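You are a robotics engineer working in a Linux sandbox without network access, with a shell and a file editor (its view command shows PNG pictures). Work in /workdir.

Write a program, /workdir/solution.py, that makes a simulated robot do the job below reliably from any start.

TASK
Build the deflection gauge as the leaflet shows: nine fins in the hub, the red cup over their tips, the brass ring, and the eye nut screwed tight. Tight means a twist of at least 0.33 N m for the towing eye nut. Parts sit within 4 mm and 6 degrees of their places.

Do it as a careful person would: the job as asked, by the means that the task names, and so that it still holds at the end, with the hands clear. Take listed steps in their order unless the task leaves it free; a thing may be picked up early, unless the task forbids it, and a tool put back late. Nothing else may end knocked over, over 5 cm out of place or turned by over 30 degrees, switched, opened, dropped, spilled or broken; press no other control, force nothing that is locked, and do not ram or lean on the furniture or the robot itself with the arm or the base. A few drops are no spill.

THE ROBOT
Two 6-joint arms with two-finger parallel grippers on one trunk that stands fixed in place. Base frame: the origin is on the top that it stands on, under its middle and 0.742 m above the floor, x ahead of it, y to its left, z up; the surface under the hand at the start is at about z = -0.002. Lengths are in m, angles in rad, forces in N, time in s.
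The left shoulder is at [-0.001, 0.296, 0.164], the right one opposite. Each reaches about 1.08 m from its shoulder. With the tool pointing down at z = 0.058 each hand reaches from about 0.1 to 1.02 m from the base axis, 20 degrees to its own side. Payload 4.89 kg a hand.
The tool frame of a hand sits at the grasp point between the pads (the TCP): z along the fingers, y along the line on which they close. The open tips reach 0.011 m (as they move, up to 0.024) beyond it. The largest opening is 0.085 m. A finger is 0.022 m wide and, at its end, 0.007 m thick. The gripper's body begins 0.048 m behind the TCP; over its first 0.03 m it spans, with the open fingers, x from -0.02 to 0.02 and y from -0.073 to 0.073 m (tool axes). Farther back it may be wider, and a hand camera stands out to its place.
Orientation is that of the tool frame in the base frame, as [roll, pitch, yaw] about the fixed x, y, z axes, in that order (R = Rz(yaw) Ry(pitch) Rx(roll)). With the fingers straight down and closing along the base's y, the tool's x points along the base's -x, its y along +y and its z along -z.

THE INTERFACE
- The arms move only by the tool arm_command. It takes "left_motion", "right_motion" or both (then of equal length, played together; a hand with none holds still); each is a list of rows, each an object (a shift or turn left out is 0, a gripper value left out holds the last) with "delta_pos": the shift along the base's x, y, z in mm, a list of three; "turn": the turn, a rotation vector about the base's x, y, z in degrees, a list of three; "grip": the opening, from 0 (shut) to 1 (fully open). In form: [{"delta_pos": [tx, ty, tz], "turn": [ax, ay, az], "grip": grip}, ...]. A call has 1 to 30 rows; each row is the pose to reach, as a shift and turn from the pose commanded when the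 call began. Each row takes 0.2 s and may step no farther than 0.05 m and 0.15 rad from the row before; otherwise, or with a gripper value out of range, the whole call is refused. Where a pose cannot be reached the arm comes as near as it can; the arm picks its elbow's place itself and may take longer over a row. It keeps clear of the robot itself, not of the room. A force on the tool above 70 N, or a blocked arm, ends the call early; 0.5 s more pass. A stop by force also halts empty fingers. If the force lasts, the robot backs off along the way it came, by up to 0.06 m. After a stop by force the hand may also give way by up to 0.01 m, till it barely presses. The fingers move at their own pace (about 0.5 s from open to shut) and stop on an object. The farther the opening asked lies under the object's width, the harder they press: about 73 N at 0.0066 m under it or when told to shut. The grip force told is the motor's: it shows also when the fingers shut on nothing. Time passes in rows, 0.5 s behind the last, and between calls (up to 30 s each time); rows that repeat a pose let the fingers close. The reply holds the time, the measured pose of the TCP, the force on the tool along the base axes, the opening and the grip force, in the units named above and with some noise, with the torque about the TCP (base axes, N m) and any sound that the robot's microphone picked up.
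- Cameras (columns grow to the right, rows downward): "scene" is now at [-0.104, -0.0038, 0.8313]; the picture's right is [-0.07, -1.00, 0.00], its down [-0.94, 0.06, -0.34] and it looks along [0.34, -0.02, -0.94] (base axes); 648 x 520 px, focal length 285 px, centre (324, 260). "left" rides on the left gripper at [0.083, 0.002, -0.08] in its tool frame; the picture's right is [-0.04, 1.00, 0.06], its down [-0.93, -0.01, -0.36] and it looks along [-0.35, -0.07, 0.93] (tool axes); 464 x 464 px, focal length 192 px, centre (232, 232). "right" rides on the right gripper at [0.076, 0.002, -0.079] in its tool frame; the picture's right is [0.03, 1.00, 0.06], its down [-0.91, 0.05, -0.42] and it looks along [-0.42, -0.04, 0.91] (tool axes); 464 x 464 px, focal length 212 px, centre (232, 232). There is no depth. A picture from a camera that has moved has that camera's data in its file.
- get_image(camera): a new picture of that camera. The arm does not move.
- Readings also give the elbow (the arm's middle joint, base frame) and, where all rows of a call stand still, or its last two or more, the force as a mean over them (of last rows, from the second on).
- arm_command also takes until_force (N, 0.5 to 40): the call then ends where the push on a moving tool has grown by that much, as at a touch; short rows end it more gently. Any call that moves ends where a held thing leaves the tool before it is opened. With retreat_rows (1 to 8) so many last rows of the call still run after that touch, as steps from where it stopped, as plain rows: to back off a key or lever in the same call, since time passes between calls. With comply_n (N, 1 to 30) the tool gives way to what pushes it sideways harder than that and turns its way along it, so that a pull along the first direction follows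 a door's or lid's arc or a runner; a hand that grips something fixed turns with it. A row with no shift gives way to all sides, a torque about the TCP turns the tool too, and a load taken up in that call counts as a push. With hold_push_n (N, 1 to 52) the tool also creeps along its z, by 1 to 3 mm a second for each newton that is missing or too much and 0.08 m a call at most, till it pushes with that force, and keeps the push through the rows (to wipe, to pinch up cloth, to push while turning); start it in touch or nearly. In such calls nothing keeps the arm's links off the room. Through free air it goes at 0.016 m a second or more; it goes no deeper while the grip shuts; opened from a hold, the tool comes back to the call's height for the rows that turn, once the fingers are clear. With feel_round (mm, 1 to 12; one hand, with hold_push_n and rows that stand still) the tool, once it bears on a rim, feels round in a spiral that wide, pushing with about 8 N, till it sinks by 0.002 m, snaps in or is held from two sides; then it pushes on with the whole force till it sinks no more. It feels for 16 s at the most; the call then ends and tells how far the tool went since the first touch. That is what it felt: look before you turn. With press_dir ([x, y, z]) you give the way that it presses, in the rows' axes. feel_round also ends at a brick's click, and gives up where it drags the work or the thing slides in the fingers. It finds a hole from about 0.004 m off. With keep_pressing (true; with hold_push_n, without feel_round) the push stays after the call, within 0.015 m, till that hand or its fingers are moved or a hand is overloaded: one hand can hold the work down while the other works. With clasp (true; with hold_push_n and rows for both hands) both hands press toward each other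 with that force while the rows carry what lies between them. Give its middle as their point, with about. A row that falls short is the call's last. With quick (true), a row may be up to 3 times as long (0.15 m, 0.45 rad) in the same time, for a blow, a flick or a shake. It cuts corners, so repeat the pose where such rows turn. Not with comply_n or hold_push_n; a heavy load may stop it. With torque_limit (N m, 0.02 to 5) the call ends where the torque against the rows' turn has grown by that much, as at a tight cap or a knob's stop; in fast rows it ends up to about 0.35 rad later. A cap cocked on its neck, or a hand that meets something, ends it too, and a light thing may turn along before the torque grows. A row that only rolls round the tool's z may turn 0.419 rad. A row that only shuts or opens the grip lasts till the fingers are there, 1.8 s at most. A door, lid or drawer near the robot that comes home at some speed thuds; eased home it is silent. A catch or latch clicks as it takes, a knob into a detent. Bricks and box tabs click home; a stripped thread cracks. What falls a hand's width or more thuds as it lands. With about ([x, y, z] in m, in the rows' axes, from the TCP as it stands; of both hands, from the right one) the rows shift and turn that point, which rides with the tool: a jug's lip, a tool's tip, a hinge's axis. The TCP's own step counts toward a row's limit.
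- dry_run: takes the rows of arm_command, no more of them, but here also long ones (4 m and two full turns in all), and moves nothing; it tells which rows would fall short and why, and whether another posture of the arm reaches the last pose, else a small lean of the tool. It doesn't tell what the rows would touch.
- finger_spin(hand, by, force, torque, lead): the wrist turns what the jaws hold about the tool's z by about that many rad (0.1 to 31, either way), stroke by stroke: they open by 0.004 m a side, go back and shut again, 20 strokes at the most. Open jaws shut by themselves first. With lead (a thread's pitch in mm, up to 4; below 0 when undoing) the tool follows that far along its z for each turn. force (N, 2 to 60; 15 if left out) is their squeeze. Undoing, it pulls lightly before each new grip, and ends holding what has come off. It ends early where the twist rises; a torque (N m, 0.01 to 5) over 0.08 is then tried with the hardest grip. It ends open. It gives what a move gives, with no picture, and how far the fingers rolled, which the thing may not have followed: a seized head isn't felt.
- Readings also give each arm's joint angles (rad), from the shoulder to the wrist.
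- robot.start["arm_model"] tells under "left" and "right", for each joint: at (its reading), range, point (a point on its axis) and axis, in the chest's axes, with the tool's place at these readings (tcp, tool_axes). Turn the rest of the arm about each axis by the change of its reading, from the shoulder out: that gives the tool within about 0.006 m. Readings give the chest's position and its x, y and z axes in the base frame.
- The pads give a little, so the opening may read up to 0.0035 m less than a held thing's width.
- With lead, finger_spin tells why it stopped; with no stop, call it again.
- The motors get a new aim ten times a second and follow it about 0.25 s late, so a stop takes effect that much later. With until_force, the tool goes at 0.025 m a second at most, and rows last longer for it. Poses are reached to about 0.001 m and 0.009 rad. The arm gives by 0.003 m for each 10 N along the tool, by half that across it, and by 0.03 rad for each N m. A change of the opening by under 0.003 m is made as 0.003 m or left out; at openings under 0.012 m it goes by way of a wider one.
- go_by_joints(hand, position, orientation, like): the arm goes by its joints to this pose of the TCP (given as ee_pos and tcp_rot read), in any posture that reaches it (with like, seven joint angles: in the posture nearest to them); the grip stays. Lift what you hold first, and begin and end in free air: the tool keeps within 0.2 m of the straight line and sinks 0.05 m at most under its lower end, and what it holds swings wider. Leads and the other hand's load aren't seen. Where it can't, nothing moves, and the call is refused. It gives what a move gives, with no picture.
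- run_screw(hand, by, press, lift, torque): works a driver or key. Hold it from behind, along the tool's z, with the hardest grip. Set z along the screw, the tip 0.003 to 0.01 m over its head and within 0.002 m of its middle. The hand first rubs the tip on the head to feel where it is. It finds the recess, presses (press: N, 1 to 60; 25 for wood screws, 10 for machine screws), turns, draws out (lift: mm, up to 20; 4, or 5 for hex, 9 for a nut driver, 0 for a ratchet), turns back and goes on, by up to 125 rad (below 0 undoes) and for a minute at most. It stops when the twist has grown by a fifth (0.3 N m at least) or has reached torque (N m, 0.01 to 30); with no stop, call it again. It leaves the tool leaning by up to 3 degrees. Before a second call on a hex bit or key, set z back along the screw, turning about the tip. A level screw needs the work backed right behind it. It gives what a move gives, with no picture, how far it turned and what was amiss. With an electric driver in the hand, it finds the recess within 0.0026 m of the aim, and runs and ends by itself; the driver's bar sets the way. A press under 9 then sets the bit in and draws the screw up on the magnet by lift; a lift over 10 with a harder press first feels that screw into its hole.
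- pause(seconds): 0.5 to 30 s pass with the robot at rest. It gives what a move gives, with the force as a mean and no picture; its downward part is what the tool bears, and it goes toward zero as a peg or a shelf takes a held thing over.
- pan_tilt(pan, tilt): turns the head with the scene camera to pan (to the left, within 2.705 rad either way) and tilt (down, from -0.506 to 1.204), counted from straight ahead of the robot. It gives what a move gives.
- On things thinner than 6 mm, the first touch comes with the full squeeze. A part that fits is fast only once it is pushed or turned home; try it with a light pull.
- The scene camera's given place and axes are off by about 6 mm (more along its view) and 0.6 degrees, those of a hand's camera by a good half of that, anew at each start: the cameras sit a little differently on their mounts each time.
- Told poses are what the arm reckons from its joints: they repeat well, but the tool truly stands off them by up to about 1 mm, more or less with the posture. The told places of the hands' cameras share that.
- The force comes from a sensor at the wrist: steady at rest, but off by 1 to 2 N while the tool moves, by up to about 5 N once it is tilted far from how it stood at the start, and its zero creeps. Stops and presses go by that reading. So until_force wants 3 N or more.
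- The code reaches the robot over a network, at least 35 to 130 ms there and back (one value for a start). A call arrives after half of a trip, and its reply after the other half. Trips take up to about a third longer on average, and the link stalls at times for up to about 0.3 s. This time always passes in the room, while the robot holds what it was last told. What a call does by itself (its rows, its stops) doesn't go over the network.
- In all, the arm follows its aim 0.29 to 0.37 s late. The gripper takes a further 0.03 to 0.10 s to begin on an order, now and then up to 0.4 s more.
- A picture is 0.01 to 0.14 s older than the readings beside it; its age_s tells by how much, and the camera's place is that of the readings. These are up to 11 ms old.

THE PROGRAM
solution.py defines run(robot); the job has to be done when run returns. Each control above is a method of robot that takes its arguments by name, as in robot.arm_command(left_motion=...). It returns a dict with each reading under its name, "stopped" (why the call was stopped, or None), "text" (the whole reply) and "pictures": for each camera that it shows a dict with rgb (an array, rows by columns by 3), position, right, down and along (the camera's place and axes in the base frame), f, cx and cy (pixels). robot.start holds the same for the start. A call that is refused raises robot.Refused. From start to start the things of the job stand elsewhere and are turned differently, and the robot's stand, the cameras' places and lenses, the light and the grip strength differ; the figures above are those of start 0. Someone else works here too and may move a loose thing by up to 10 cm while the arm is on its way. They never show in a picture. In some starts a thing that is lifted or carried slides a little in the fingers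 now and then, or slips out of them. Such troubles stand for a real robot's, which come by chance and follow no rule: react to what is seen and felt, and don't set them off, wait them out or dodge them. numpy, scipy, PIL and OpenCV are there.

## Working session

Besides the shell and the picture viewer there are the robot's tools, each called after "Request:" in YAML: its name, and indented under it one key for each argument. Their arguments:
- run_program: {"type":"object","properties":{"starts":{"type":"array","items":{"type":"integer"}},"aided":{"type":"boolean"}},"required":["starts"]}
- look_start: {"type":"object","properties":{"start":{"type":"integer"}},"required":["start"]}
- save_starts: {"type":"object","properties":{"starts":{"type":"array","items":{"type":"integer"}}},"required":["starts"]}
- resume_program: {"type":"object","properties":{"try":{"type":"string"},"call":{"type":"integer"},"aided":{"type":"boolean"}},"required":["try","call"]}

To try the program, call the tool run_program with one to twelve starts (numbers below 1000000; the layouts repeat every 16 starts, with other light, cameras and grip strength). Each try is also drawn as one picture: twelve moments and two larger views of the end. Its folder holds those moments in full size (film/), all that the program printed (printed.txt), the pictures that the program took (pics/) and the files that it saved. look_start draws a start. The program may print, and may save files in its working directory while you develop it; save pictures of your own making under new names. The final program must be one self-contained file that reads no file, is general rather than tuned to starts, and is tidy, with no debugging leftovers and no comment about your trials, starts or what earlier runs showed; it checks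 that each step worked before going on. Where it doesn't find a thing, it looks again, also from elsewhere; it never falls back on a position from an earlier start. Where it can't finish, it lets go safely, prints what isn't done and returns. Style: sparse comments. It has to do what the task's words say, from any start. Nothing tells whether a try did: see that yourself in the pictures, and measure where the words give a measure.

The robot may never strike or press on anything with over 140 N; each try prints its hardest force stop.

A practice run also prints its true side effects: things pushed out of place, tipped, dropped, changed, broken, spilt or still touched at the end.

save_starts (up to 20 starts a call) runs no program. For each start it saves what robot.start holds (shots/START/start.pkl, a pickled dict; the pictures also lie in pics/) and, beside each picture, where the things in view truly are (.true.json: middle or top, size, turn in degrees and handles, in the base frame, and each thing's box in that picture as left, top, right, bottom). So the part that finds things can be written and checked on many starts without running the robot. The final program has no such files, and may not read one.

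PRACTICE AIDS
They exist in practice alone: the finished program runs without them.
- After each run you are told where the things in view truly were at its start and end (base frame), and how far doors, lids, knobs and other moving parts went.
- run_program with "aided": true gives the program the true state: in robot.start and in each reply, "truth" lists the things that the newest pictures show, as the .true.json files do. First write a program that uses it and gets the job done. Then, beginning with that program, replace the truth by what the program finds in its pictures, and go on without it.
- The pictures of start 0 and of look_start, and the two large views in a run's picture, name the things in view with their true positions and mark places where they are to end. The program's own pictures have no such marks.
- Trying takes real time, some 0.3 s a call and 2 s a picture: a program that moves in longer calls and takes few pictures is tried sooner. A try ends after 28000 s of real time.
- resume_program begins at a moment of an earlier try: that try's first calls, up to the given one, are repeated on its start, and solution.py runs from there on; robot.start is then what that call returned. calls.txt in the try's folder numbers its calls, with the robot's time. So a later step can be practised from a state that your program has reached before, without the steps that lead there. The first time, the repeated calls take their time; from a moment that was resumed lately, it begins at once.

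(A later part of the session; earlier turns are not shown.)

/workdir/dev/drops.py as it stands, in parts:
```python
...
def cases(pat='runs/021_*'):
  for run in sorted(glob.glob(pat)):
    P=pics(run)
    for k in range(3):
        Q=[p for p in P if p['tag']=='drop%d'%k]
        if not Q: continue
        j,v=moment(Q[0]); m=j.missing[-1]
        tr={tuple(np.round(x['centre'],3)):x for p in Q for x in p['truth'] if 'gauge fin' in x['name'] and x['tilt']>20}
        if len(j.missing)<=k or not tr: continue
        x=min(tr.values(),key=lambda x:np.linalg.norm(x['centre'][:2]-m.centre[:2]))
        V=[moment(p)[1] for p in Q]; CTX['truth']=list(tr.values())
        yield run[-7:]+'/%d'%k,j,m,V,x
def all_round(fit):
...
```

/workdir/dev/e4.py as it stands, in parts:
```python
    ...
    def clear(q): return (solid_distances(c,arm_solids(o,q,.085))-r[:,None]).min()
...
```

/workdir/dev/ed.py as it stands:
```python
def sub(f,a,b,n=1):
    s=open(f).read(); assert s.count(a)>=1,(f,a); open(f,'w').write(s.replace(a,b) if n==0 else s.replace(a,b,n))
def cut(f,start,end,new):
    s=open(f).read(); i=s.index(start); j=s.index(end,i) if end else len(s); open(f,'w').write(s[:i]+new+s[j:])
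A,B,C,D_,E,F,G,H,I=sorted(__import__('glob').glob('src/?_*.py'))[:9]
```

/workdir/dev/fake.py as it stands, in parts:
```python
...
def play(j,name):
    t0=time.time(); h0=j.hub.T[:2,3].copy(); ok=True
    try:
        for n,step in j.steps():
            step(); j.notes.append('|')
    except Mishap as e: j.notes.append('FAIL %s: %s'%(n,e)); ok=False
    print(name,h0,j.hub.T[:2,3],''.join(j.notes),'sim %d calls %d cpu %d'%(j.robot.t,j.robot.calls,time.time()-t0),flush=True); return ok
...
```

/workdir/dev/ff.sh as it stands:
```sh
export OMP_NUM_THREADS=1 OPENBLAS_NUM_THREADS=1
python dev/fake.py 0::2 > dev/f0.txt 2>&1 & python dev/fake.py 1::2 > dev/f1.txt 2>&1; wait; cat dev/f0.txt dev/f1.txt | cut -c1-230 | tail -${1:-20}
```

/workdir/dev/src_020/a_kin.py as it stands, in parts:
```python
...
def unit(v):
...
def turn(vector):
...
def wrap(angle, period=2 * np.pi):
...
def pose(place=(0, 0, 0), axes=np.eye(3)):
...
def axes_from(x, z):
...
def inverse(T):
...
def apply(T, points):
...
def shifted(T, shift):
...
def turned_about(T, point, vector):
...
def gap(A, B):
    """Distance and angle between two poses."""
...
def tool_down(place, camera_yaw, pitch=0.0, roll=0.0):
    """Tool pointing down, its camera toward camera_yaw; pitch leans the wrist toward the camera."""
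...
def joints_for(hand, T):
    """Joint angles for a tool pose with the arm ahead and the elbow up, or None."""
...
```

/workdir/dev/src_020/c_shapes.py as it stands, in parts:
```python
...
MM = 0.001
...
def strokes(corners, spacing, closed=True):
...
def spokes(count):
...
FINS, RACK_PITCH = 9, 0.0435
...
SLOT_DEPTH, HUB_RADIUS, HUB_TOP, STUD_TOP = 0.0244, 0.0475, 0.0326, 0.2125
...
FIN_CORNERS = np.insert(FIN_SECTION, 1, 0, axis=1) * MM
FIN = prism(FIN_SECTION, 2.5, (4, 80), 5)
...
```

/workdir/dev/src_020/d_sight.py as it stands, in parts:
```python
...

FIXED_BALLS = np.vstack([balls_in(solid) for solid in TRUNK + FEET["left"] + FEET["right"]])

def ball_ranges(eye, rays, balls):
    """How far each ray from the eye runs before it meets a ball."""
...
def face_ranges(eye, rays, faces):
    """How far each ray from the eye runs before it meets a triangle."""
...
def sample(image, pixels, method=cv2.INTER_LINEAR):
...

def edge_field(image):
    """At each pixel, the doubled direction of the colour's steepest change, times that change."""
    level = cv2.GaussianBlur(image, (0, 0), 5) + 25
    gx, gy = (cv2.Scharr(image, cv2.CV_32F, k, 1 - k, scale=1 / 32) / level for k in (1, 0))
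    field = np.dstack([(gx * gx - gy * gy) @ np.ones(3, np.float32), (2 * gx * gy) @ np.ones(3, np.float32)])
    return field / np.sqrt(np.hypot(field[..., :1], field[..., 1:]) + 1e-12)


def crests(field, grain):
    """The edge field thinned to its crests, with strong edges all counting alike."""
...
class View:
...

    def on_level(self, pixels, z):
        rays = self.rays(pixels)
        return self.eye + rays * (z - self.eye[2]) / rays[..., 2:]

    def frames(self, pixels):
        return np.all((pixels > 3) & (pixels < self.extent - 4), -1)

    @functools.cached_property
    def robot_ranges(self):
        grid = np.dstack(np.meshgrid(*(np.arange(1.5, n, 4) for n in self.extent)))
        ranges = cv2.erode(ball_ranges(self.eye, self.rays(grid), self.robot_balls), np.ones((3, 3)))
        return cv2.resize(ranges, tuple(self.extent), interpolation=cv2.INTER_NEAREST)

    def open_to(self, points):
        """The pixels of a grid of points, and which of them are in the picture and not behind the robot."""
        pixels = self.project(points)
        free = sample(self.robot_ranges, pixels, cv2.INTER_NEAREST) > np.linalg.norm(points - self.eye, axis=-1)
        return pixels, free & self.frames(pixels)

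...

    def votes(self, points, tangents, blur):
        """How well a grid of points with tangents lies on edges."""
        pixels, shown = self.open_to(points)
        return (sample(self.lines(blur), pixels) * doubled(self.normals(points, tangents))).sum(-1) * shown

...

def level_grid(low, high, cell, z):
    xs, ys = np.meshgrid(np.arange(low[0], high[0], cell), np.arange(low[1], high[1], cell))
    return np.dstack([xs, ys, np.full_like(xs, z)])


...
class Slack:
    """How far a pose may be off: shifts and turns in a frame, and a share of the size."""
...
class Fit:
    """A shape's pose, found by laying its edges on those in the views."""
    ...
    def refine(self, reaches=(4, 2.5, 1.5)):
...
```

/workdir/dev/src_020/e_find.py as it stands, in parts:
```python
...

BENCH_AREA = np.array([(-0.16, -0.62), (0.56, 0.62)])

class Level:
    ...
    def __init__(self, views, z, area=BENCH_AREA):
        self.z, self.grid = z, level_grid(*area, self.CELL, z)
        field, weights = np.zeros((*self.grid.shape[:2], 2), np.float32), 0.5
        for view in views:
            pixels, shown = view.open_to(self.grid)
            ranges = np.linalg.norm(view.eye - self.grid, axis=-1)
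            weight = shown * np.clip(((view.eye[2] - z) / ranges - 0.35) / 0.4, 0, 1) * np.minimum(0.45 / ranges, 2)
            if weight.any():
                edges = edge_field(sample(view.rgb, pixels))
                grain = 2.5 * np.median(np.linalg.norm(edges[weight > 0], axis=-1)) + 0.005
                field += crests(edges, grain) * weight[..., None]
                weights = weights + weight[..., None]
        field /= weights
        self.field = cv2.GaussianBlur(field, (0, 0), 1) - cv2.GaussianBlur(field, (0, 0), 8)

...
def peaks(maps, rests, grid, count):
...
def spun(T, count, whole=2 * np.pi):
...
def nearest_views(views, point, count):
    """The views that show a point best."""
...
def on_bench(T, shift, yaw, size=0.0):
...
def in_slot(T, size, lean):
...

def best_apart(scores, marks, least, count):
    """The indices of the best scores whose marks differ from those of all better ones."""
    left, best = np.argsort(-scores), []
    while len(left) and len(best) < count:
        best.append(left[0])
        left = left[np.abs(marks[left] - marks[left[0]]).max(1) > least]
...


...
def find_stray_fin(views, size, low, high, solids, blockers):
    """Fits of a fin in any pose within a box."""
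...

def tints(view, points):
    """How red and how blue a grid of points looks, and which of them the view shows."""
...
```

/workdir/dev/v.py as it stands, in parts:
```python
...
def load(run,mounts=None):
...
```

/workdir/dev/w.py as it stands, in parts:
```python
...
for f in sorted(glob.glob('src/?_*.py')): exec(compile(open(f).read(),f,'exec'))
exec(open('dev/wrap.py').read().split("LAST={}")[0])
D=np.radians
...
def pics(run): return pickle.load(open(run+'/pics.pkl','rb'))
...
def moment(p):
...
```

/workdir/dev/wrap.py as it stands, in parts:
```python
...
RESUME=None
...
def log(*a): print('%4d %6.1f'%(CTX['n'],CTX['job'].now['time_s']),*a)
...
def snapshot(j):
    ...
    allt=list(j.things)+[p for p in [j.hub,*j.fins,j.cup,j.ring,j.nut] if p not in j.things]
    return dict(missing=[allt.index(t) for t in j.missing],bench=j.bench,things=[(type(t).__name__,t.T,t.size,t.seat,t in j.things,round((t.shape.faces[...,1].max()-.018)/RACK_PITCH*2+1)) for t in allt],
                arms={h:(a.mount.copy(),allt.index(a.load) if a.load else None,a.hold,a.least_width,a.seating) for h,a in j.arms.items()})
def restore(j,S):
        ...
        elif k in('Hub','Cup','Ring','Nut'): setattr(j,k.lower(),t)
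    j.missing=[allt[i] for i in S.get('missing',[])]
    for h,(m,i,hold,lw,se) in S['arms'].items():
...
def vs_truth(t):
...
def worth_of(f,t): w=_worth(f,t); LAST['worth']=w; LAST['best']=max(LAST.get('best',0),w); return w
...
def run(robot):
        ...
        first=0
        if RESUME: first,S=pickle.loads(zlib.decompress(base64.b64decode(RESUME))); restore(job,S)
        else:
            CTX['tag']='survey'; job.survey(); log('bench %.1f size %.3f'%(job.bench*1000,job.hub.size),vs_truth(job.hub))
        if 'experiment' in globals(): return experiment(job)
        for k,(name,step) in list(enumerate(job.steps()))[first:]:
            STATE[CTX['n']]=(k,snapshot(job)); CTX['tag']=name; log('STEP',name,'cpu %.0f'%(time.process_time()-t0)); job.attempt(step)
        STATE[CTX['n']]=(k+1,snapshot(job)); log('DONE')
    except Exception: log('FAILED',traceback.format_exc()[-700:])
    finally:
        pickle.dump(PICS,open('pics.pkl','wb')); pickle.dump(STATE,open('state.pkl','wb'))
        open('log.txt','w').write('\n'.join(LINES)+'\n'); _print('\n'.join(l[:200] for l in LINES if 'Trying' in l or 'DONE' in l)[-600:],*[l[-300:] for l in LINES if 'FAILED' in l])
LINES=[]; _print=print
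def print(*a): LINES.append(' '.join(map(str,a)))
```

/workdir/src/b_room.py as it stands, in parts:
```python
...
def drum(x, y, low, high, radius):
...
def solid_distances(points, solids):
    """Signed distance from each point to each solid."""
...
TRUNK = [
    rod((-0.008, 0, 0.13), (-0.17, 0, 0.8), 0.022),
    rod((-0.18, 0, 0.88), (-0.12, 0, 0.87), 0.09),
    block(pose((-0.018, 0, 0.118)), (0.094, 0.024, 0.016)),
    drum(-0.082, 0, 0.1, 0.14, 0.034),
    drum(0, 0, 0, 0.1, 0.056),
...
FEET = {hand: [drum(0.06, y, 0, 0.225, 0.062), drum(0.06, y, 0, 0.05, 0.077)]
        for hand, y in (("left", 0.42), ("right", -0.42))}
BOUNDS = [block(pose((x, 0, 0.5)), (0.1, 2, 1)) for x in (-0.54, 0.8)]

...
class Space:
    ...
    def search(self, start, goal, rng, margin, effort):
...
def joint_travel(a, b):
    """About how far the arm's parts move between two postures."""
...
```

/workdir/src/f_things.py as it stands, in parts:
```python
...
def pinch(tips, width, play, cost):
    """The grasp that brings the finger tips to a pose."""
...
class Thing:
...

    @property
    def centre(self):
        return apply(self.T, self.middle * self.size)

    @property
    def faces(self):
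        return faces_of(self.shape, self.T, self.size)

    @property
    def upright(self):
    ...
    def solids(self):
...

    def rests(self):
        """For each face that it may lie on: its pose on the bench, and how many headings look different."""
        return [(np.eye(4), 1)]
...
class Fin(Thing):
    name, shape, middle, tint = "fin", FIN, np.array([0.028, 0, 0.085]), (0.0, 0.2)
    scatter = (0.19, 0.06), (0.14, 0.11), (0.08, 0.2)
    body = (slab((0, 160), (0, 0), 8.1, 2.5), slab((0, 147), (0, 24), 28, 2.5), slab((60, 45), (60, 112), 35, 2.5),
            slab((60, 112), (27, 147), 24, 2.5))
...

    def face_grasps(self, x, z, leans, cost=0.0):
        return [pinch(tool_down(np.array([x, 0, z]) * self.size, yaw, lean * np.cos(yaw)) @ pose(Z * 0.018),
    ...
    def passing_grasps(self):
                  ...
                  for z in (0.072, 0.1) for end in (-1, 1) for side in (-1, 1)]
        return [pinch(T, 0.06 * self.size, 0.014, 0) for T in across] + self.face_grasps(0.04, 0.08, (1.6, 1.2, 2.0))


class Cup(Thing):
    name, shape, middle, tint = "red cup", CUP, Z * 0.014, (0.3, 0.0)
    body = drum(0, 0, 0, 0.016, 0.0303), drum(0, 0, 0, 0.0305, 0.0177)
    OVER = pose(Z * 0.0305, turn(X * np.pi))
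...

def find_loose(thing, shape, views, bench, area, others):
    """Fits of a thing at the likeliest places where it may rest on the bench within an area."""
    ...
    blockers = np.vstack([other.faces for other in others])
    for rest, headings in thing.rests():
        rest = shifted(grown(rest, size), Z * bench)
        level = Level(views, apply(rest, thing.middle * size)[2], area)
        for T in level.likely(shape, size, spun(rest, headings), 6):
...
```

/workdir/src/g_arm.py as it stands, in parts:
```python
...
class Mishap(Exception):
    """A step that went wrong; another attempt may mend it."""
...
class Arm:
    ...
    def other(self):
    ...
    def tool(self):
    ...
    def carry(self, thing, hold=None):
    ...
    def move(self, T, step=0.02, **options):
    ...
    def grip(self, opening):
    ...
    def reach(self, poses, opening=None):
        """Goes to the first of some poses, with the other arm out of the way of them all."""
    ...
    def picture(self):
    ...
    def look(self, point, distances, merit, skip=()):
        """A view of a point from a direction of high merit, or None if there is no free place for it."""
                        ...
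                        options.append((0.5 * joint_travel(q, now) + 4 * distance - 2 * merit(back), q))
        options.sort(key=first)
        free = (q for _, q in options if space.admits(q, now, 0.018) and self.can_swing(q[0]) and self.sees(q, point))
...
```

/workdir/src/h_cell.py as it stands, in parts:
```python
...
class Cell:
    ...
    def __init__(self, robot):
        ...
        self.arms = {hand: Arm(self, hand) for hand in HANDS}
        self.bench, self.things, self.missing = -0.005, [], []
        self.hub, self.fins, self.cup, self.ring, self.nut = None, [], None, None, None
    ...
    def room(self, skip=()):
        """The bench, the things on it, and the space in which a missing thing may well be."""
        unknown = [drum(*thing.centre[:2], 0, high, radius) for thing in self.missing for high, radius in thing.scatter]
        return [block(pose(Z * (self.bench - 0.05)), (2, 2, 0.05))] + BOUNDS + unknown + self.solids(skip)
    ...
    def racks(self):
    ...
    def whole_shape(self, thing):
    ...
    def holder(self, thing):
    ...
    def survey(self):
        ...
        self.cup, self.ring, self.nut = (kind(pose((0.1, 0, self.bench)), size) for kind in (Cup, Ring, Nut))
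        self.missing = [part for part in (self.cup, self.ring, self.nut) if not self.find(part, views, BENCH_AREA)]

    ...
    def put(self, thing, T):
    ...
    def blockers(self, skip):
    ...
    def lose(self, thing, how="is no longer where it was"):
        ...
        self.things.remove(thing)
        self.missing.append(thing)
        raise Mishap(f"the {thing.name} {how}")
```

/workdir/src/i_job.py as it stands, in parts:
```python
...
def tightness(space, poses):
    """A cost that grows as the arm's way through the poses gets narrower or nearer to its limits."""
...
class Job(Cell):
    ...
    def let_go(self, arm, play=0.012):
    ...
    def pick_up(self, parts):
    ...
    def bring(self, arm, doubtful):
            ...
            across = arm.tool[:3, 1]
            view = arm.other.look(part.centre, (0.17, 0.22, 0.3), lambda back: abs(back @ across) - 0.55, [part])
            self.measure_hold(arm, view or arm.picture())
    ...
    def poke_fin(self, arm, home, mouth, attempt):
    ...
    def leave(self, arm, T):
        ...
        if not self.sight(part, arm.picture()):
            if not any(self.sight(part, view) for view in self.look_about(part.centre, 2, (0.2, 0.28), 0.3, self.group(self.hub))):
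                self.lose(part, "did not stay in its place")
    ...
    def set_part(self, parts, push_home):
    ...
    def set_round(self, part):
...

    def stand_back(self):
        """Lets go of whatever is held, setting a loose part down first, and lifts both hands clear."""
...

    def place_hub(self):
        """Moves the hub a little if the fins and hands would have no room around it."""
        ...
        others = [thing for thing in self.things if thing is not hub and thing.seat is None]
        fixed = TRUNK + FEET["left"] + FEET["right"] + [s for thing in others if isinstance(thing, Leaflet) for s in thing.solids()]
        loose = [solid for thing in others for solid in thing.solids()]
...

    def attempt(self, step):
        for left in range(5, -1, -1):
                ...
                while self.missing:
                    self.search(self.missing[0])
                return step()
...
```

View /workdir/dev/a.png

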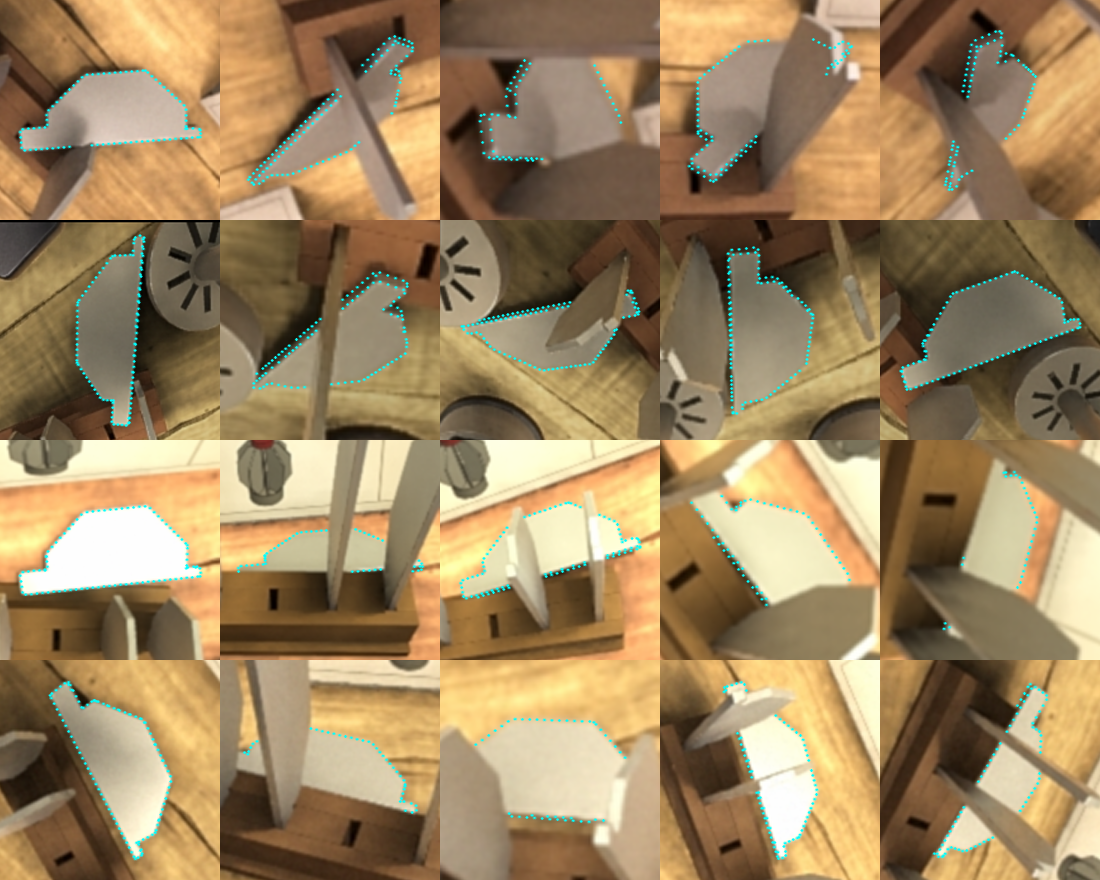

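```bash
cd /workdir && export OMP_NUM_THREADS=1 OPENBLAS_NUM_THREADS=1 && cat > dev/e.py <<'E'
exec(open('dev/ed.py').read())
cut(D_,'''    def votes(self''','''def level_grid''','''    def edge_forms(self, points, blockers):
        """For a grid of points, quadratic forms that tell how well an edge of any direction suits the picture."""
        pixels, shown = self.open_to(points)
        ranges = self.range_map(lambda rays: np.array([face_ranges(self.eye, row, blockers) for row in rays]))
        shown &= sample(ranges, pixels, cv2.INTER_NEAREST) > np.linalg.norm(points - self.eye, axis=-1) - 0.004
        field = crests(self.edges, self.grain)
        field = sample(cv2.GaussianBlur(field, (0, 0), 2) - cv2.GaussianBlur(field, (0, 0), 8), pixels)
        rays = unit(points - self.eye)
        across = (unit(np.cross(self.T[:3, 1], rays)) + 1j * unit(np.cross(rays, self.T[:3, 0]))).astype(np.complex64)
        return (squares(across) * ((1j * field[..., 1] - field[..., 0]) * shown)[..., None]).real, shown


''')
cut(D_,'''    @functools.cached_property
    def robot_ranges''','''    def open_to''','''    def range_map(self, cast):
        ranges = cast(self.rays(np.dstack(np.meshgrid(*(np.arange(1.5, n, 4) for n in self.extent)))))
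        return cv2.resize(cv2.erode(ranges, np.ones((3, 3))), tuple(self.extent), interpolation=cv2.INTER_NEAREST)

    @functools.cached_property
    def robot_ranges(self):
        return self.range_map(lambda rays: ball_ranges(self.eye, rays, self.robot_balls))

''')
sub(D_,'''def edge_field(image):''','''def squares(directions):
    """The like of doubled for directions in space: the product of two is the square of that of the directions."""
    return directions[..., [0, 1, 2, 0, 1, 2]] * directions[..., [0, 1, 2, 1, 2, 0]] * np.sqrt(np.float32([1, 1, 1, 2, 2, 2]))


def edge_field(image):''')
cut(E,'''def best_apart''','''def tints''','''def find_stray_fin(views, size, bench, area, solids, blockers, cell=0.004):
    """Fits of a fin that rests on the bench or on a holder in any attitude, its middle within an area."""
    outline = strokes(FIN_CORNERS / MM, 12).edges
    middle, border = outline[:, 0].mean(0), int(0.09 / cell)
    grid = level_grid(area[0] - border * cell, area[1] + border * cell, cell, bench + 0.003)
    volume = []
    for level in range(int(0.21 / cell)):
        points = grid + Z * level * cell
        forms, shown = (sum(each) for each in zip(*(view.edge_forms(points, blockers) for view in views)))
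        volume.append(forms * ((solid_distances(points, solids).min(-1) > 0.002) / (shown + 1))[..., None])
    volume = np.array(volume, np.float32)
    inner, found = grid[border:-border, border:-border], []
    for pitch in np.arange(-1.5, 1.55, 0.125):
        for roll in np.linspace(0, 2 * np.pi, 4 * int(1 + 5.9 * np.cos(pitch)), endpoint=False):
            rest = pose(axes=turn(Y * (np.pi / 2 + pitch)) @ turn(Z * roll)) @ pose(-middle * size)
            for floor in (0, HUB_TOP * size)[:1 + (abs(pitch) > 0.9)]:
                rests, maps = spun(shifted(rest, Z * (floor - apply(rest, FIN_CORNERS * size)[:, 2].min())), 52), []
                for T in rests:
                    cells = np.round(apply(T, outline[:, 0] * size) / cell).astype(int) + (border, border, 0)
                    maps.append(sum(volume[z, y:y + inner.shape[0], x:x + inner.shape[1]] @ form
                                    for (x, y, z), form in zip(cells, squares(np.float32(outline[:, 1] @ T[:3, :3].T)))))
                found.append((np.max(maps), shifted(peaks(maps, rests, inner, 1)[0], Z * (bench + 0.002))))
    fits = [Fit(FIN, T, size, Slack(pose(apply(T, middle * size)), 0.002, 0.07), views, blockers)
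            for _, T in sorted(found, key=first)[-20:]]
    return [fit.search().refine() for fit in fits]


''')
E
python dev/e.py; cat > dev/t.py <<'E'
exec(open('dev/drops.py').read())
TR=pickle.load(open('dev/drops_true.pkl','rb'))
for name,j,fin,V,x in itertools.islice(cases(),int(sys.argv[1]),None,2):
    c=fin.centre; t=time.time(); V=V[:3]
    F=find_stray_fin(V,fin.size,j.bench,c[:2]+[[-.14],[.14]],j.solids([fin])+TRUNK+FEET['left']+FEET['right'],j.blockers([fin]))[::-1]
    err=lambda f:1000*np.abs(apply(f.T,FIN_CORNERS)-apply(TR[name],FIN_CORNERS)).max()
    good=[k for k,f in enumerate(F) if err(f)<5]; s=''
    for f in [max([f for f in F if (err(f)<5)==g],key=lambda f:f.score,default=None) for g in (True,False)]:
        s+=' | %.2f %.2f %d err %.0f'%(all_round(f)[:5].mean(),f.score,f.count,err(f)) if f else ' | -'
    print(name,x['tilt'],x['centre'][2],round(time.time()-t,1),s,good,flush=True)
E
python dev/t.py 0 > dev/f0.txt 2>&1 & python dev/t.py 1 > dev/f1.txt 2>&1; wait; cat dev/f0.txt dev/f1.txt
```

```text
_start0/0 90 0.028 22.2  | - | 0.41 0.62 309 err 158 []
_start1/0 95 0.029 23.2  | 0.34 0.64 301 err 1 | 0.34 0.60 293 err 158 [0, 2, 9, 13]
_start3/0 104 0.009 27.5  | 0.46 0.60 307 err 0 | 0.01 0.51 189 err 217 [6, 8]
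_start5/0 90 0.0 27.1  | 0.61 0.74 286 err 0 | 0.27 0.55 285 err 22 [0, 2, 5, 7]
_start6/0 90 0.001 26.9  | - | 0.22 0.39 264 err 282 []
_start8/0 90 0.026 26.6  | - | 0.49 0.75 291 err 172 []
_start8/2 92 0.032 26.3  | 0.28 0.65 291 err 2 | 0.33 0.64 283 err 5 [10]
_start0/1 87 0.036 22.1  | - | 0.24 0.59 286 err 160 []
_start1/1 106 0.016 23.4  | 0.49 0.63 244 err 0 | 0.28 0.54 140 err 23 [0, 1, 3, 7]
_start3/1 104 0.009 26.9  | 0.53 0.63 300 err 1 | 0.40 0.55 273 err 13 [0, 1, 2, 11]
_start5/1 91 0.004 26.0  | 0.53 0.67 229 err 0 | 0.24 0.49 237 err 160 [3, 5, 6, 7, 15]
_start6/1 90 0.026 24.8  | 0.52 0.72 316 err 1 | 0.41 0.66 305 err 169 [0, 5]
_start8/1 90 0.0 25.6  | 0.57 0.74 182 err 1 | 0.26 0.54 187 err 159 [0, 1, 11, 19]
```

```bash
cd /workdir && export OMP_NUM_THREADS=1 OPENBLAS_NUM_THREADS=1 && cat > dev/e.py <<'E'
exec(open('dev/ed.py').read())
cut(E,'''    fits = [Fit(FIN, T, size, Slack(pose(apply(T, middle''','''def tints''','''
    def fitted(T):
        return Fit(FIN, T, size, Slack(pose(apply(T, middle * size)), 0.002, 0.07), views, blockers).search().refine()

    fits = sorted((fitted(T) for _, T in sorted(found, key=first)[-20:]), key=lambda fit: -fit.score * fit.cover)
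    lookalikes = [pose(Z * 0.16 * size, turn(X * np.pi)), pose(Z * 0.171 * size, turn(X * np.pi)), pose(Z * 0.014), pose(-Z * 0.014)]
    return fits + [fitted(fit.T @ T) for fit in fits[:4] for T in lookalikes]


''')
sub(D_,'''    @property
    def T(self):
        return self.slack''','''    @property
    def cover(self):
        """The share of the shape's sharp edges that some view bears out."""
        gaps = np.linalg.norm(self.shape.edges[:, :1] - self.points[self.support > 0.6], axis=-1)
        return (gaps.min(1, initial=1.0) < 0.007).mean()

    @property
    def T(self):
        return self.slack''')
sub('dev/t.py',"all_round(f)[:5].mean()","f.cover"); sub('dev/t.py',"key=lambda f:f.score","key=lambda f:f.score*f.cover"); sub('dev/t.py',"[::-1]","")
E
python dev/e.py; python dev/t.py 0 > dev/f0.txt 2>&1 & python dev/t.py 1 > dev/f1.txt 2>&1; wait; cat dev/f0.txt dev/f1.txt
```

```text
_start0/0 90 0.028 26.9  | 0.99 0.65 294 err 1 | 1.00 0.62 309 err 158 [20, 24, 28, 32]
_start1/0 95 0.029 26.8  | 0.94 0.64 302 err 1 | 1.00 0.60 296 err 6 [0, 1, 2, 5]
_start3/0 104 0.009 27.4  | 1.00 0.60 307 err 0 | 0.96 0.38 328 err 182 [0, 1]
_start5/0 90 0.0 27.1  | 1.00 0.74 286 err 0 | 0.88 0.55 282 err 24 [0, 1, 2, 3, 34]
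_start6/0 90 0.001 27.0  | - | 0.93 0.39 288 err 265 []
_start8/0 90 0.026 27.2  | 1.00 0.75 296 err 4 | 1.00 0.75 286 err 171 [20, 24, 30]
_start8/2 92 0.032 26.0  | 0.83 0.65 291 err 2 | 0.97 0.60 287 err 7 [4, 20, 21, 28, 29]
_start0/1 87 0.036 26.8  | 0.73 0.65 274 err 1 | 0.92 0.60 284 err 168 [26, 30, 34]
_start1/1 106 0.016 26.8  | 0.98 0.63 244 err 0 | 0.93 0.50 255 err 15 [0, 1, 2, 3, 22, 30, 34]
_start3/1 104 0.009 26.7  | 0.99 0.63 297 err 0 | 0.95 0.55 273 err 13 [0, 1, 2, 3, 22, 26, 30, 34]
_start5/1 91 0.004 26.2  | 1.00 0.67 231 err 0 | 0.95 0.46 259 err 19 [0, 1, 2, 3, 4]
_start6/1 90 0.026 25.3  | 0.99 0.72 316 err 1 | 1.00 0.67 307 err 165 [0, 1, 28, 32]
_start8/1 90 0.0 25.6  | 1.00 0.74 204 err 1 | 0.76 0.56 182 err 160 [0, 1, 2, 3, 22]
```

```bash
cd /workdir && grep -n "cover" src/*.py | cut -c1-160 && sed -n '/def look(self/,$p' src/h_cell.py | head -70
```

```text
src/d_sight.py:253:    def cover(self):
src/e_find.py:145:    fits = sorted((fitted(T) for _, T in sorted(found, key=first)[-20:]), key=lambda fit: -fit.score * fit.cover)
    def look(self, point, distances, merit, skip=()):
        for arm in sorted(self.arms.values(), key=lambda arm: (bool(arm.load), np.linalg.norm(arm.tool[:3, 3] - point))):
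            view = arm.look(point, distances, merit, skip)
            if view:
                return view
        return None

    def look_about(self, point, count, distances, least_rise, skip=()):
        """Views of a point from several sides."""
        def merit(back):
            return min([0.8] + [np.linalg.norm(back - unit(view.eye - point)) for view in views]) * (back[2] > least_rise)

        views = []
        for _ in range(count):
            views += filter(None, [self.look(point, distances, merit, skip)])
        return views

    def find(self, thing, views, area):
        """Seeks a thing on the bench and in the free slots; tells whether it was found."""
        others = [other for other in self.things if other not in self.group(thing)]
        found = [(fit, None) for fit in find_loose(thing, self.whole_shape(thing), views, self.bench, area, others)]
        for T, seat in self.berths(thing):
            fit = Fit(thing.shape, T, thing.size, in_slot(T, thing.size, 0.08), views, np.vstack([other.faces for other in others]))
            found.append((fit.search((2, 1), 200).refine((2.5, 1.5)), seat))
        worth, (fit, seat) = max(((worth_of(entry[0], thing), entry) for entry in found), key=first, default=(0, (None, None)))
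        if worth < 0.4:
            return False
        self.put(thing, fit.T)
        thing.seat = seat
        if thing not in self.things:
            self.things.append(thing)
        return True

    def berths(self, thing):
        """Poses off the bench into which a thing may have fallen, each with its seat if that is on the hub."""
        if isinstance(thing, Fin):
            slots = [rack.T @ slot for rack in self.racks() for slot in rack.slots]
            slots = [T for T in slots if self.fins_at(T) in ([], [thing])]
            return [(T, None) for T in slots] + [(self.hub.T @ seat, seat) for _, seat in self.seats(thing)]
        return [(self.hub.T @ seat, seat) for _, seat in self.seats(thing)[:1]] if thing in (self.cup, self.ring) else []

    def search(self, thing):
        """Looks for a thing where it was last, then all over the bench."""
        for arm in self.arms.values():
            arm.rise()
        last, views, skip = np.append(thing.centre[:2], self.bench), [], self.group(thing)
        spots = [np.array([x, y, self.bench]) for x in (0.03, 0.26) for y in (-0.3, -0.12, 0.12, 0.3)]
        for spot in [last] + sorted(spots, key=lambda spot: np.linalg.norm(spot - last)):
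            views = views[-3:] + self.look_about(spot + Z * 0.04, 3 if spot is last else 2, (0.24, 0.32, 0.4), 0.7, skip)
            if views and self.find(thing, views, spot[:2] + [[-0.2], [0.2]]):
                close = self.look_about(thing.centre, 2, (0.18, 0.24, 0.32, 0.4), 0.7, skip)
                if close and self.find(thing, close, thing.centre[:2] + [[-0.11], [0.11]]):
                    self.missing.remove(thing)
                    return
        raise Mishap(f"the {thing.name} is nowhere to be seen")

    def put(self, thing, T):
        change = T @ inverse(thing.T)
        for part in self.group(thing):
            part.T = change @ part.T
        thing.T = T

    def blockers(self, skip):
        return np.vstack([thing.faces for thing in self.things if thing not in skip])

    def sight(self, thing, view):
        """Brings a thing's pose up to date from one close view; tells whether the thing is there."""
        if self.holder(thing):
            slack = Slack(pose(thing.centre), 0.0015, 0.03)
        elif isinstance(thing, Fin) and thing.upright:
```

```bash
cd /workdir && export OMP_NUM_THREADS=1 OPENBLAS_NUM_THREADS=1 && cat > dev/e.py <<'E'
exec(open('dev/ed.py').read())
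cut(D_,'''    @property
    def cover''','''    @property
    def T(self):
        return self.slack''','')
sub(E,"-fit.score * fit.cover","-fit.score")
sub(B,'''BOUNDS = [''','''FIXED = TRUNK + FEET["left"] + FEET["right"]
BOUNDS = [''')
sub(D_,'''for solid in TRUNK + FEET["left"] + FEET["right"]])''','''for solid in FIXED])''')
sub(I,'''fixed = TRUNK + FEET["left"] + FEET["right"] + [s for thing in others if isinstance(thing, Leaflet) for s in thing.solids()]''',
'''fixed = FIXED + [solid for thing in others if isinstance(thing, Leaflet) for solid in thing.solids()]''')
# things
sub(F,'''    name, shape, middle, tint = "fin", FIN, np.array([0.028, 0, 0.085]), (0.0, 0.2)
    scatter = (0.19, 0.06), (0.14, 0.11), (0.08, 0.2)
''','''    name, shape, middle = "fin", FIN, np.array([0.028, 0, 0.085])
    scatter = (0.19, 0.06), (0.18, 0.12), (0.17, 0.18)
''')
cut(F,'''    def rests(self):
        return [(pose(Z * 0.0025''','''    def face_grasps''','')
cut(F,'''        return [pinch(T, 0.06 * self.size''','''

class Cup''','''        return ([pinch(T, 0.06 * self.size, 0.014, 0) for T in across] + self.face_grasps(0.04, 0.08, (1.6, 1.2, 2.0))
                + [grasp for z in (0.06, 0.085) for grasp in self.face_grasps(0.0, z, (-1.6, -1.3, -1.9, -0.9, -2.3))])
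''')
cut(F,'''def find_loose''','''    for rest, headings''','''def find_loose(thing, shape, views, bench, area, solids, blockers):
    """Fits of a thing at the likeliest places where it may rest on the bench within an area."""
    size, fits = thing.size, []
    if isinstance(thing, Fin):
        return find_stray_fin(views, size, bench, area, solids, blockers)
''')
sub(F,"[2], area)","[2], area + [[-0.1], [0.1]])")
sub(E,"BENCH_AREA = np.array([(-0.16, -0.62), (0.56, 0.62)])","BENCH_AREA = np.array([(-0.06, -0.52), (0.46, 0.52)])")
sub(E,"level_grid(*area, self.CELL, z)","level_grid(area[0] - 0.1, area[1] + 0.1, self.CELL, z)")
sub(F,"[2], area + [[-0.1], [0.1]])","[2], area)")
# arm
cut(G,'''    def look(self''','''        options.sort(key=first)''','''    def look(self, point, radius, distances, merit, skip=()):
        """A view of what lies around a point, from a direction of high merit; None if there is no room for it."""
        space, now, options = self.space(), self.joints, []
        screens, around = self.cell.solids(skip) + space.robot, point + spokes(8) * radius
        for rise, out, distance in itertools.product((0.15, 0.5, 0.85, 1.2), spokes(10)[1:], distances):
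            back = np.cos(rise) * out + np.sin(rise) * Z
            eye = point + back * distance
            rays = around + np.arange(0.04, distance, 0.01)[:, None, None] * unit(eye - around)
            shown = (solid_distances(rays, screens).min((0, 2)) > 0.003).mean()
            if merit(back) > 0 and shown > 0.4:
                for roll in spokes(8)[1:]:
                    R = axes_from(Z, -back) @ axes_from(roll, Z) @ axes_from(X, self.GAZE).T
                    q = joints_for(self.hand, pose(eye - R @ self.CAMERA, R))
                    if q is not None:
                        options.append((0.5 * joint_travel(q, now) + 4 * distance - 2 * merit(back) - 3 * shown, q))
''')
# cell
cut(H,'''        self.missing = [part for part''','''    def berths''','''        self.missing = {part: part.centre for part in (self.cup, self.ring, self.nut) if not self.find(part, views, BENCH_AREA)}

    def look_about(self, point, radius, count, distances, skip, facing=Z):
        """Views from several sides of what lies around a point."""
        def merit(back):
            novelty = min([0.8] + [np.linalg.norm(back - unit(view.eye - point)) for view in views])
            return novelty * (back[2] > 0.7 and abs(back @ facing) > 0.45)

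        views = []
        for _ in range(count):
            arms = sorted(self.arms.values(), key=lambda arm: (bool(arm.load), np.linalg.norm(arm.tool[:3, 3] - point)))
            views += itertools.islice(filter(None, (arm.look(point, radius, distances, merit, skip) for arm in arms)), 1)
        return views

    def find(self, thing, views, area):
        """Seeks a thing in the free slots, then on the bench; tells whether it was found."""
        group, size, berths = self.group(thing), thing.size, self.berths(thing)
        blockers, least = self.blockers(group), 0.48 if isinstance(thing, Fin) else 0.4
        fits = [Fit(thing.shape, T, size, in_slot(T, size, 0.08), views, blockers).search().refine() for T, _ in berths]
        if all(worth_of(fit, thing) < least for fit in fits) or not isinstance(thing, Fin):
            fits += find_loose(thing, self.whole_shape(thing), views, self.bench, area, self.solids(group) + FIXED, blockers)
        worth, k = max([(0.0, 0)] + [(worth_of(fit, thing), k) for k, fit in enumerate(fits)])
        if worth < least:
            return False
        self.put(thing, fits[k].T)
        thing.seat = next((seat for T, seat in berths if np.all(np.less(gap(T, thing.T), (0.003, 0.07)))), None)
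        if thing not in self.things:
            self.things.append(thing)
        return True

''')
cut(H,'''    def search(self''','''    def put(self''','''    def review(self, views):
        """Follows racks that the views show to have been shifted."""
        for rack in self.racks():
            shape, blockers = self.whole_shape(rack), self.blockers(self.group(rack))
            fit = Fit(shape, rack.T, rack.size, on_bench(rack.T, 0.004, 0.04), views, blockers).search().refine()
            if fit.count > 150 and fit.score > 0.35:
                self.put(rack, fit.T)
            elif fit.count > 150:
                self.find(rack, views, rack.centre[:2] + [[-0.15], [0.15]])

    def search(self, thing):
        """Looks for a thing where it was last, then all over the bench."""
        for arm in self.arms.values():
            arm.rise()
        last, views, skip = np.append(self.missing[thing][:2], self.bench + 0.03), [], self.group(thing)
        spots = [np.array([x, y, last[2]]) for x in (0.05, 0.29) for y in (-0.36, -0.12, 0.12, 0.36)]
        for spot in [last] + sorted(spots, key=lambda spot: np.linalg.norm(spot - last)):
            views = views[-2:] + self.look_about(spot, 0.07, 3 if spot is last else 2, (0.26, 0.33, 0.4), skip)
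            if views:
                self.review(views)
            if views and self.find(thing, views, spot[:2] + [[-0.14], [0.14]]):
                facing, radius = (thing.T[:3, 1], 0.04) if isinstance(thing, Fin) else (Z, 0.02)
                close = self.look_about(thing.centre, radius, 2, (0.18, 0.24, 0.32, 0.4), skip, facing)
                close += nearest_views(views, thing.centre, 3 - len(close))
                if self.find(thing, close, thing.centre[:2] + [[-0.03], [0.03]]):
                    del self.missing[thing]
                    return
                self.things.remove(thing)
        raise Mishap(f"the {thing.name} is nowhere to be seen")

''')
sub(H,"-0.005, [], []","-0.005, [], {}")
sub(H,'''[drum(*thing.centre[:2], 0, high, radius) for thing in self.missing for high, radius in thing.scatter]''',
'''[drum(x, y, 0, high, radius) for thing, (x, y, _) in self.missing.items() for high, radius in thing.scatter]''')
sub(H,"self.missing.append(thing)","self.missing[thing] = thing.centre")
sub(I,"self.search(self.missing[0])","self.search(next(iter(self.missing)))")
sub(I,"arm.other.look(part.centre, (0.17","arm.other.look(part.centre, 0.02, (0.17")
sub(I,"self.look_about(part.centre, 2, (0.2, 0.28), 0.3, self.group(self.hub))","self.look_about(part.centre, 0.02, 2, (0.2, 0.28), self.group(self.hub))")
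sub('dev/wrap.py',"missing=[allt.index(t) for t in j.missing]","missing={allt.index(t):c for t,c in j.missing.items()}")
sub('dev/wrap.py',"j.missing=[allt[i] for i in S.get('missing',[])]","M=S.get('missing',{}); j.missing={allt[i]:M[i] if isinstance(M,dict) else allt[i].centre for i in M}")
sub('dev/drops.py',"m=j.missing[-1]","m=list(j.missing)[-1]")
E
python dev/e.py; cat > dev/t1.py <<'E'
exec(open('dev/w.py').read())
for run,ks in(('020_start4',(18,19,20)),('020_start7',(50,)),('020_start7',(50,51,52))):
    P=pics('runs/'+run); j=moment(P[ks[0]])[0]; V=[moment(P[k])[1] for k in ks]
    fin=[f for f in j.fins if f not in j.things][0]; bl=j.blockers([fin])
    for rack in j.racks():
        f=Fit(j.whole_shape(rack),rack.T,rack.size,on_bench(rack.T,.004,.04),V,j.blockers(j.group(rack))).search().refine(); print('  rack %.2f %d'%(f.score,f.count),gap(f.T,rack.T))
    F=[Fit(FIN,T,fin.size,in_slot(T,fin.size,.08),V,bl).search().refine() for T,_ in j.berths(fin)]
    print(run,['%.2f/%d'%(f.score,f.count) for f in F]); fin.T=max(F,key=lambda f:worth_of(f,fin)).T; print(vs_truth(fin))
E
python dev/t1.py; grep -h "sight fin" runs/020_*/log.txt | awk '{print $11}' | sort -n | head -12 | tr '\n' ' '
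```

```text
  rack 0.53 806 (np.float64(0.00045932500713494906), np.float64(0.00012153382986219196))
  rack 0.70 355 (np.float64(0.0006379979978763732), np.float64(0.0020689477651331793))
020_start4 ['0.53/316', '0.11/295', '0.10/144', '0.12/210', '0.19/78', '0.10/53', '0.14/43', '0.00/0', '0.14/60', '0.19/77']
TRUE-own [ 5.  -2.5 -0.4] tilt 7/0
  rack 0.00 0 (np.float64(0.0), np.float64(0.0))
  rack 0.53 157 (np.float64(0.0009141599242415437), np.float64(0.0023062547971576647))
020_start7 ['0.33/36', '0.25/32', '0.17/25', '0.23/19', '0.07/104', '0.12/103', '0.16/110', '0.58/114', '0.12/117', '0.22/16']
TRUE-own [ 0.3 -0.4 -0.4] tilt 0/0
  rack 0.00 0 (np.float64(0.0), np.float64(0.0))
  rack 0.41 378 (np.float64(0.00089969205210179), np.float64(0.002459578541462091))
020_start7 ['0.33/36', '0.25/32', '0.17/25', '0.23/19', '0.09/121', '0.10/230', '0.11/227', '0.50/257', '0.08/259', '0.22/16']
TRUE-own [-86.3  46.5   1.4] tilt 6/0
0.27 0.47 0.48 0.48 0.50 0.51 0.52 0.52 0.53 0.54 0.54 0.54 
```

```bash
cd /workdir && export OMP_NUM_THREADS=1 OPENBLAS_NUM_THREADS=1 && cat > dev/e.py <<'E'
exec(open('dev/ed.py').read())
cut(H,'''        blockers, least = self.blockers(group)''','''        thing.seat = next(''','''        blockers, is_fin = self.blockers(group), isinstance(thing, Fin)
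        fits = [Fit(thing.shape, T, size, in_slot(T, size, 0.08), views, blockers).search().refine() for T, _ in berths]
        found = [(0.0, None)] + [(worth_of(fit, thing), fit.T) for fit in fits]
        if not is_fin or max(map(first, found)) < 0.4:
            fits = find_loose(thing, self.whole_shape(thing), views, self.bench, area, self.solids(group) + FIXED, blockers)
            found += [(worth_of(fit, thing) - 0.08 * is_fin, fit.T) for fit in fits]
        worth, best = max(found, key=first)
        if worth < 0.4:
            return False
        self.put(thing, best)
''')
cut(I,'''    def stand_back''','''    def place_hub''','''    def set_down(self, arm):
        """Lowers a loose part into a rack's free slot, or else onto a free spot of the bench."""
        part, space = arm.load, arm.space(arm.width + 0.012, [arm.load], alone=True)
        options = [(-1.0, T @ inverse(arm.hold)) for T, seat in self.berths(part) if seat is None]
        spots = level_grid((0.1, -0.3), (0.35, 0.31), 0.04, self.bench + 0.02).reshape(-1, 3)
        depth = max(apply(inverse(arm.tool), part.faces)[..., 2].max(), 0.027)
        for spot, clearance in zip(spots, solid_distances(spots, self.solids([part]) + FIXED).min(1)):
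            options += [(-clearance, tool_down(spot + Z * (depth - 0.02), yaw)) for yaw in np.arange(4) * np.pi / 2]
        for _, T in sorted(options, key=first)[:60]:
            poses = [shifted(T, Z * height) for height in (0.07, 0.03, 0.0)]
            if tightness(space, poses) < np.inf and arm.reach(poses):
                self.poke_fin(arm, T, 0.03, isinstance(part, Fin))
                return

    def stand_back(self):
        """Lets go of whatever is held, setting a loose part down first, and lifts both hands clear."""
        for arm in sorted(self.arms.values(), key=lambda arm: arm.load is not self.nut):
            if arm.load and arm.load.seat is None and arm.load is not arm.other.load:
                self.set_down(arm)
            if arm.load:
                self.let_go(arm, 0.03 if arm.load is self.nut else 0.012)
        for arm in self.arms.values():
            arm.rise()

''')
cut(I,'''    def attempt(self''',None,'''    def attempt(self, step, seeking=True):
        """Tries a step a few times; tells whether it got done."""
        for _ in range(6):
            try:
                while seeking and self.missing:
                    self.search(next(iter(self.missing)))
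                step()
                return True
            except (Mishap, self.robot.Refused) as mishap:
                print(f"Trouble: {mishap}.")
        return False

    def steps(self):
        return [("finding the parts", self.survey),
                ("making room around the hub", self.place_hub),
                *((f"fin {k}", functools.partial(self.set_fins, k)) for k in range(1, FINS + 1)),
                ("the red cup", lambda: self.set_round(self.cup)),
                ("the brass ring", lambda: self.set_round(self.ring)),
                ("tightening the eye nut", self.screw_nut),
                ("seating the eye nut on the ring", self.check_nut)]


def run(robot):
    job = Job(robot)
    steps = job.steps()
    try:
        while steps and job.attempt(steps[0][1]):
            del steps[0]
    finally:
        undone = [name for name, _ in steps] + ["standing back"] * (not job.attempt(job.stand_back, seeking=False))
        print(f"Not done: {', '.join(undone)}." if undone else "The gauge is built and the eye nut is tight.")
''')
W='dev/wrap.py'
cut(W,"        first=0\n","    except Exception: log",'''        first=0
        if RESUME: first,S=pickle.loads(zlib.decompress(base64.b64decode(RESUME))); restore(job,S)
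        for k,(name,step) in list(enumerate(job.steps()))[first:]:
            if k and 'experiment' in globals(): return experiment(job)
            STATE[CTX['n']]=(k,snapshot(job)); CTX['tag']=name; log('STEP',name,'cpu %.0f'%(time.process_time()-t0))
            if not job.attempt(step): log('FAILED',name); break
            if not k: log('bench %.1f size %.3f'%(job.bench*1000,job.hub.size),vs_truth(job.hub))
        else: log('DONE')
        STATE[CTX['n']]=(99,snapshot(job)); job.attempt(job.stand_back,False)
''')
sub(W,"'Trying' in l","'Trouble' in l")
sub('dev/fake.py',"for n,step in j.steps():","for n,step in j.steps()[1:]+[('back',j.stand_back)]:")
E
python dev/e.py; cat > dev/x2.py <<'E'
def experiment(job):
    rng=np.random.default_rng(int(job.hub.size*1e6)); job.attempt(job.place_hub)
    def drop():
        fins=[f for f in job.fins if f.seat is None]
        arm=job.pick_up([fins[i] for i in rng.permutation(len(fins))[:3]]); fin=arm.load
        T=turned_about(shifted(arm.tool,rng.uniform((-.008,-.008,-.015),(.008,.008,.005))),fin.centre,rng.normal(0,.03,3))
        arm.move(T); arm.carry(None); arm.grip(0.02); arm.grip(0.0)
        job.things.remove(fin); job.missing[fin]=fin.centre; return fin
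    for k in range(3):
        CTX['tag']='drop%d'%k
        try: fin=drop()
        except Mishap as e: log(e); fin=list(job.missing)[0]
        STATE[CTX['n']]=(2,snapshot(job)); log('STEP dropped')
        if not job.attempt(lambda:fin.seat is not None or job.set_part([fin],job.poke_fin)):
            log('FAILED',k)
            if job.missing or job.holder(fin): break
    job.attempt(job.stand_back,False); log('DONE')
E
bash dev/ff.sh | cut -c1-3,30-; bash dev/mk.sh dev/x2.py
```

```text
0 [ |L|L0.2|L0.2|L0.2|L0.2|L0.2|L0.5|R0.2|R0.2|R|L|L-0.2RL||| sim 437 calls 189 cpu 14
18 ] |L|L0.2|L0.2|L0.2|L0.2|L0.2|R0.2|R0.2|R0.2|R0.4|L|L-0.2RL||| sim 434 calls 185 cpu 14
4 [ |R|R0.2|L0.2|L0.5|L0.2|R0.5|R0.2|R1.6|RL0.2|R|R|L-0.2RL||| sim 432 calls 193 cpu 14
6 [ |L|L0.2|R0.7|R0.2|R0.2|R0.2|R|L0.5|L0.2|L0.4|L0.4|R-0.2LR||| sim 414 calls 180 cpu 13
8 [ R|R|R0.2|L0.2|R0.2|R0.2|R0.2|R0.2|R0.2|R|L0.4|R|L-0.2RL0.4||| sim 450 calls 195 cpu 14
10 01] L|L|L0.2|L0.7|L0.5|L0.2|L0.2|L0.2|R0.7|R0.2|R0.4|L|L0.8RL||| sim 446 calls 194 cpu 14
13 L|L0.8|L0.2|L0.2|R|R0.2|L0.2|L0.2|L0.2|L0.2|L|R|R-0.2LR||| sim 435 calls 192 cpu 13
15 L|L|L0.2|L0.2|L0.2|L|R0.5|R0.2|R0.2|R0.2|R0.4|L|L0.0RL||| sim 414 calls 192 cpu 14
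1 [|L|L0.7|L0.7|L0.2|L0.7|L|R0.2|R0.2|R0.2|R|L|L0.2RL||| sim 438 calls 198 cpu 14
3 [ |R|R0.2|R0.2|R0.2|L0.2|L0.5|L0.2|L0.2|R0.5|R|L|L-0.2RL0.4||| sim 417 calls 188 cpu 14
5 [ L|L|L0.2|L0.2|L0.2|L0.2|L0.5|L0.2|L0.2|R|R|R0.4|LRL||| sim 457 calls 201 cpu 13
7 [|L|L0.7|L0.7|R0.7|R0.7|L0.2|L0.2|L0.7|L2.3|R|R|R-0.2LR||| sim 451 calls 194 cpu 12
9 [6] L|L|L0.5|L0.2|L0.2|R0.2|R0.2|L0.2|L0.2|L0.5|R|R|L0.5RL||| sim 420 calls 189 cpu 14
11 L|L|L0.2|L0.2|L0.2|L0.2|L0.2|R0.2|R0.2|R0.5|L|L0.4|R0.1LR||| sim 401 calls 189 cpu 12
14 L|L|L0.2|L0.2|L0.5|L0.2|L0.2|R0.2|R0.2|R0.2|R|L|R-0.2LR||| sim 432 calls 193 cpu 13
```

```bash
cd /workdir && bash dev/mk.sh
```

```text
(no output)
```

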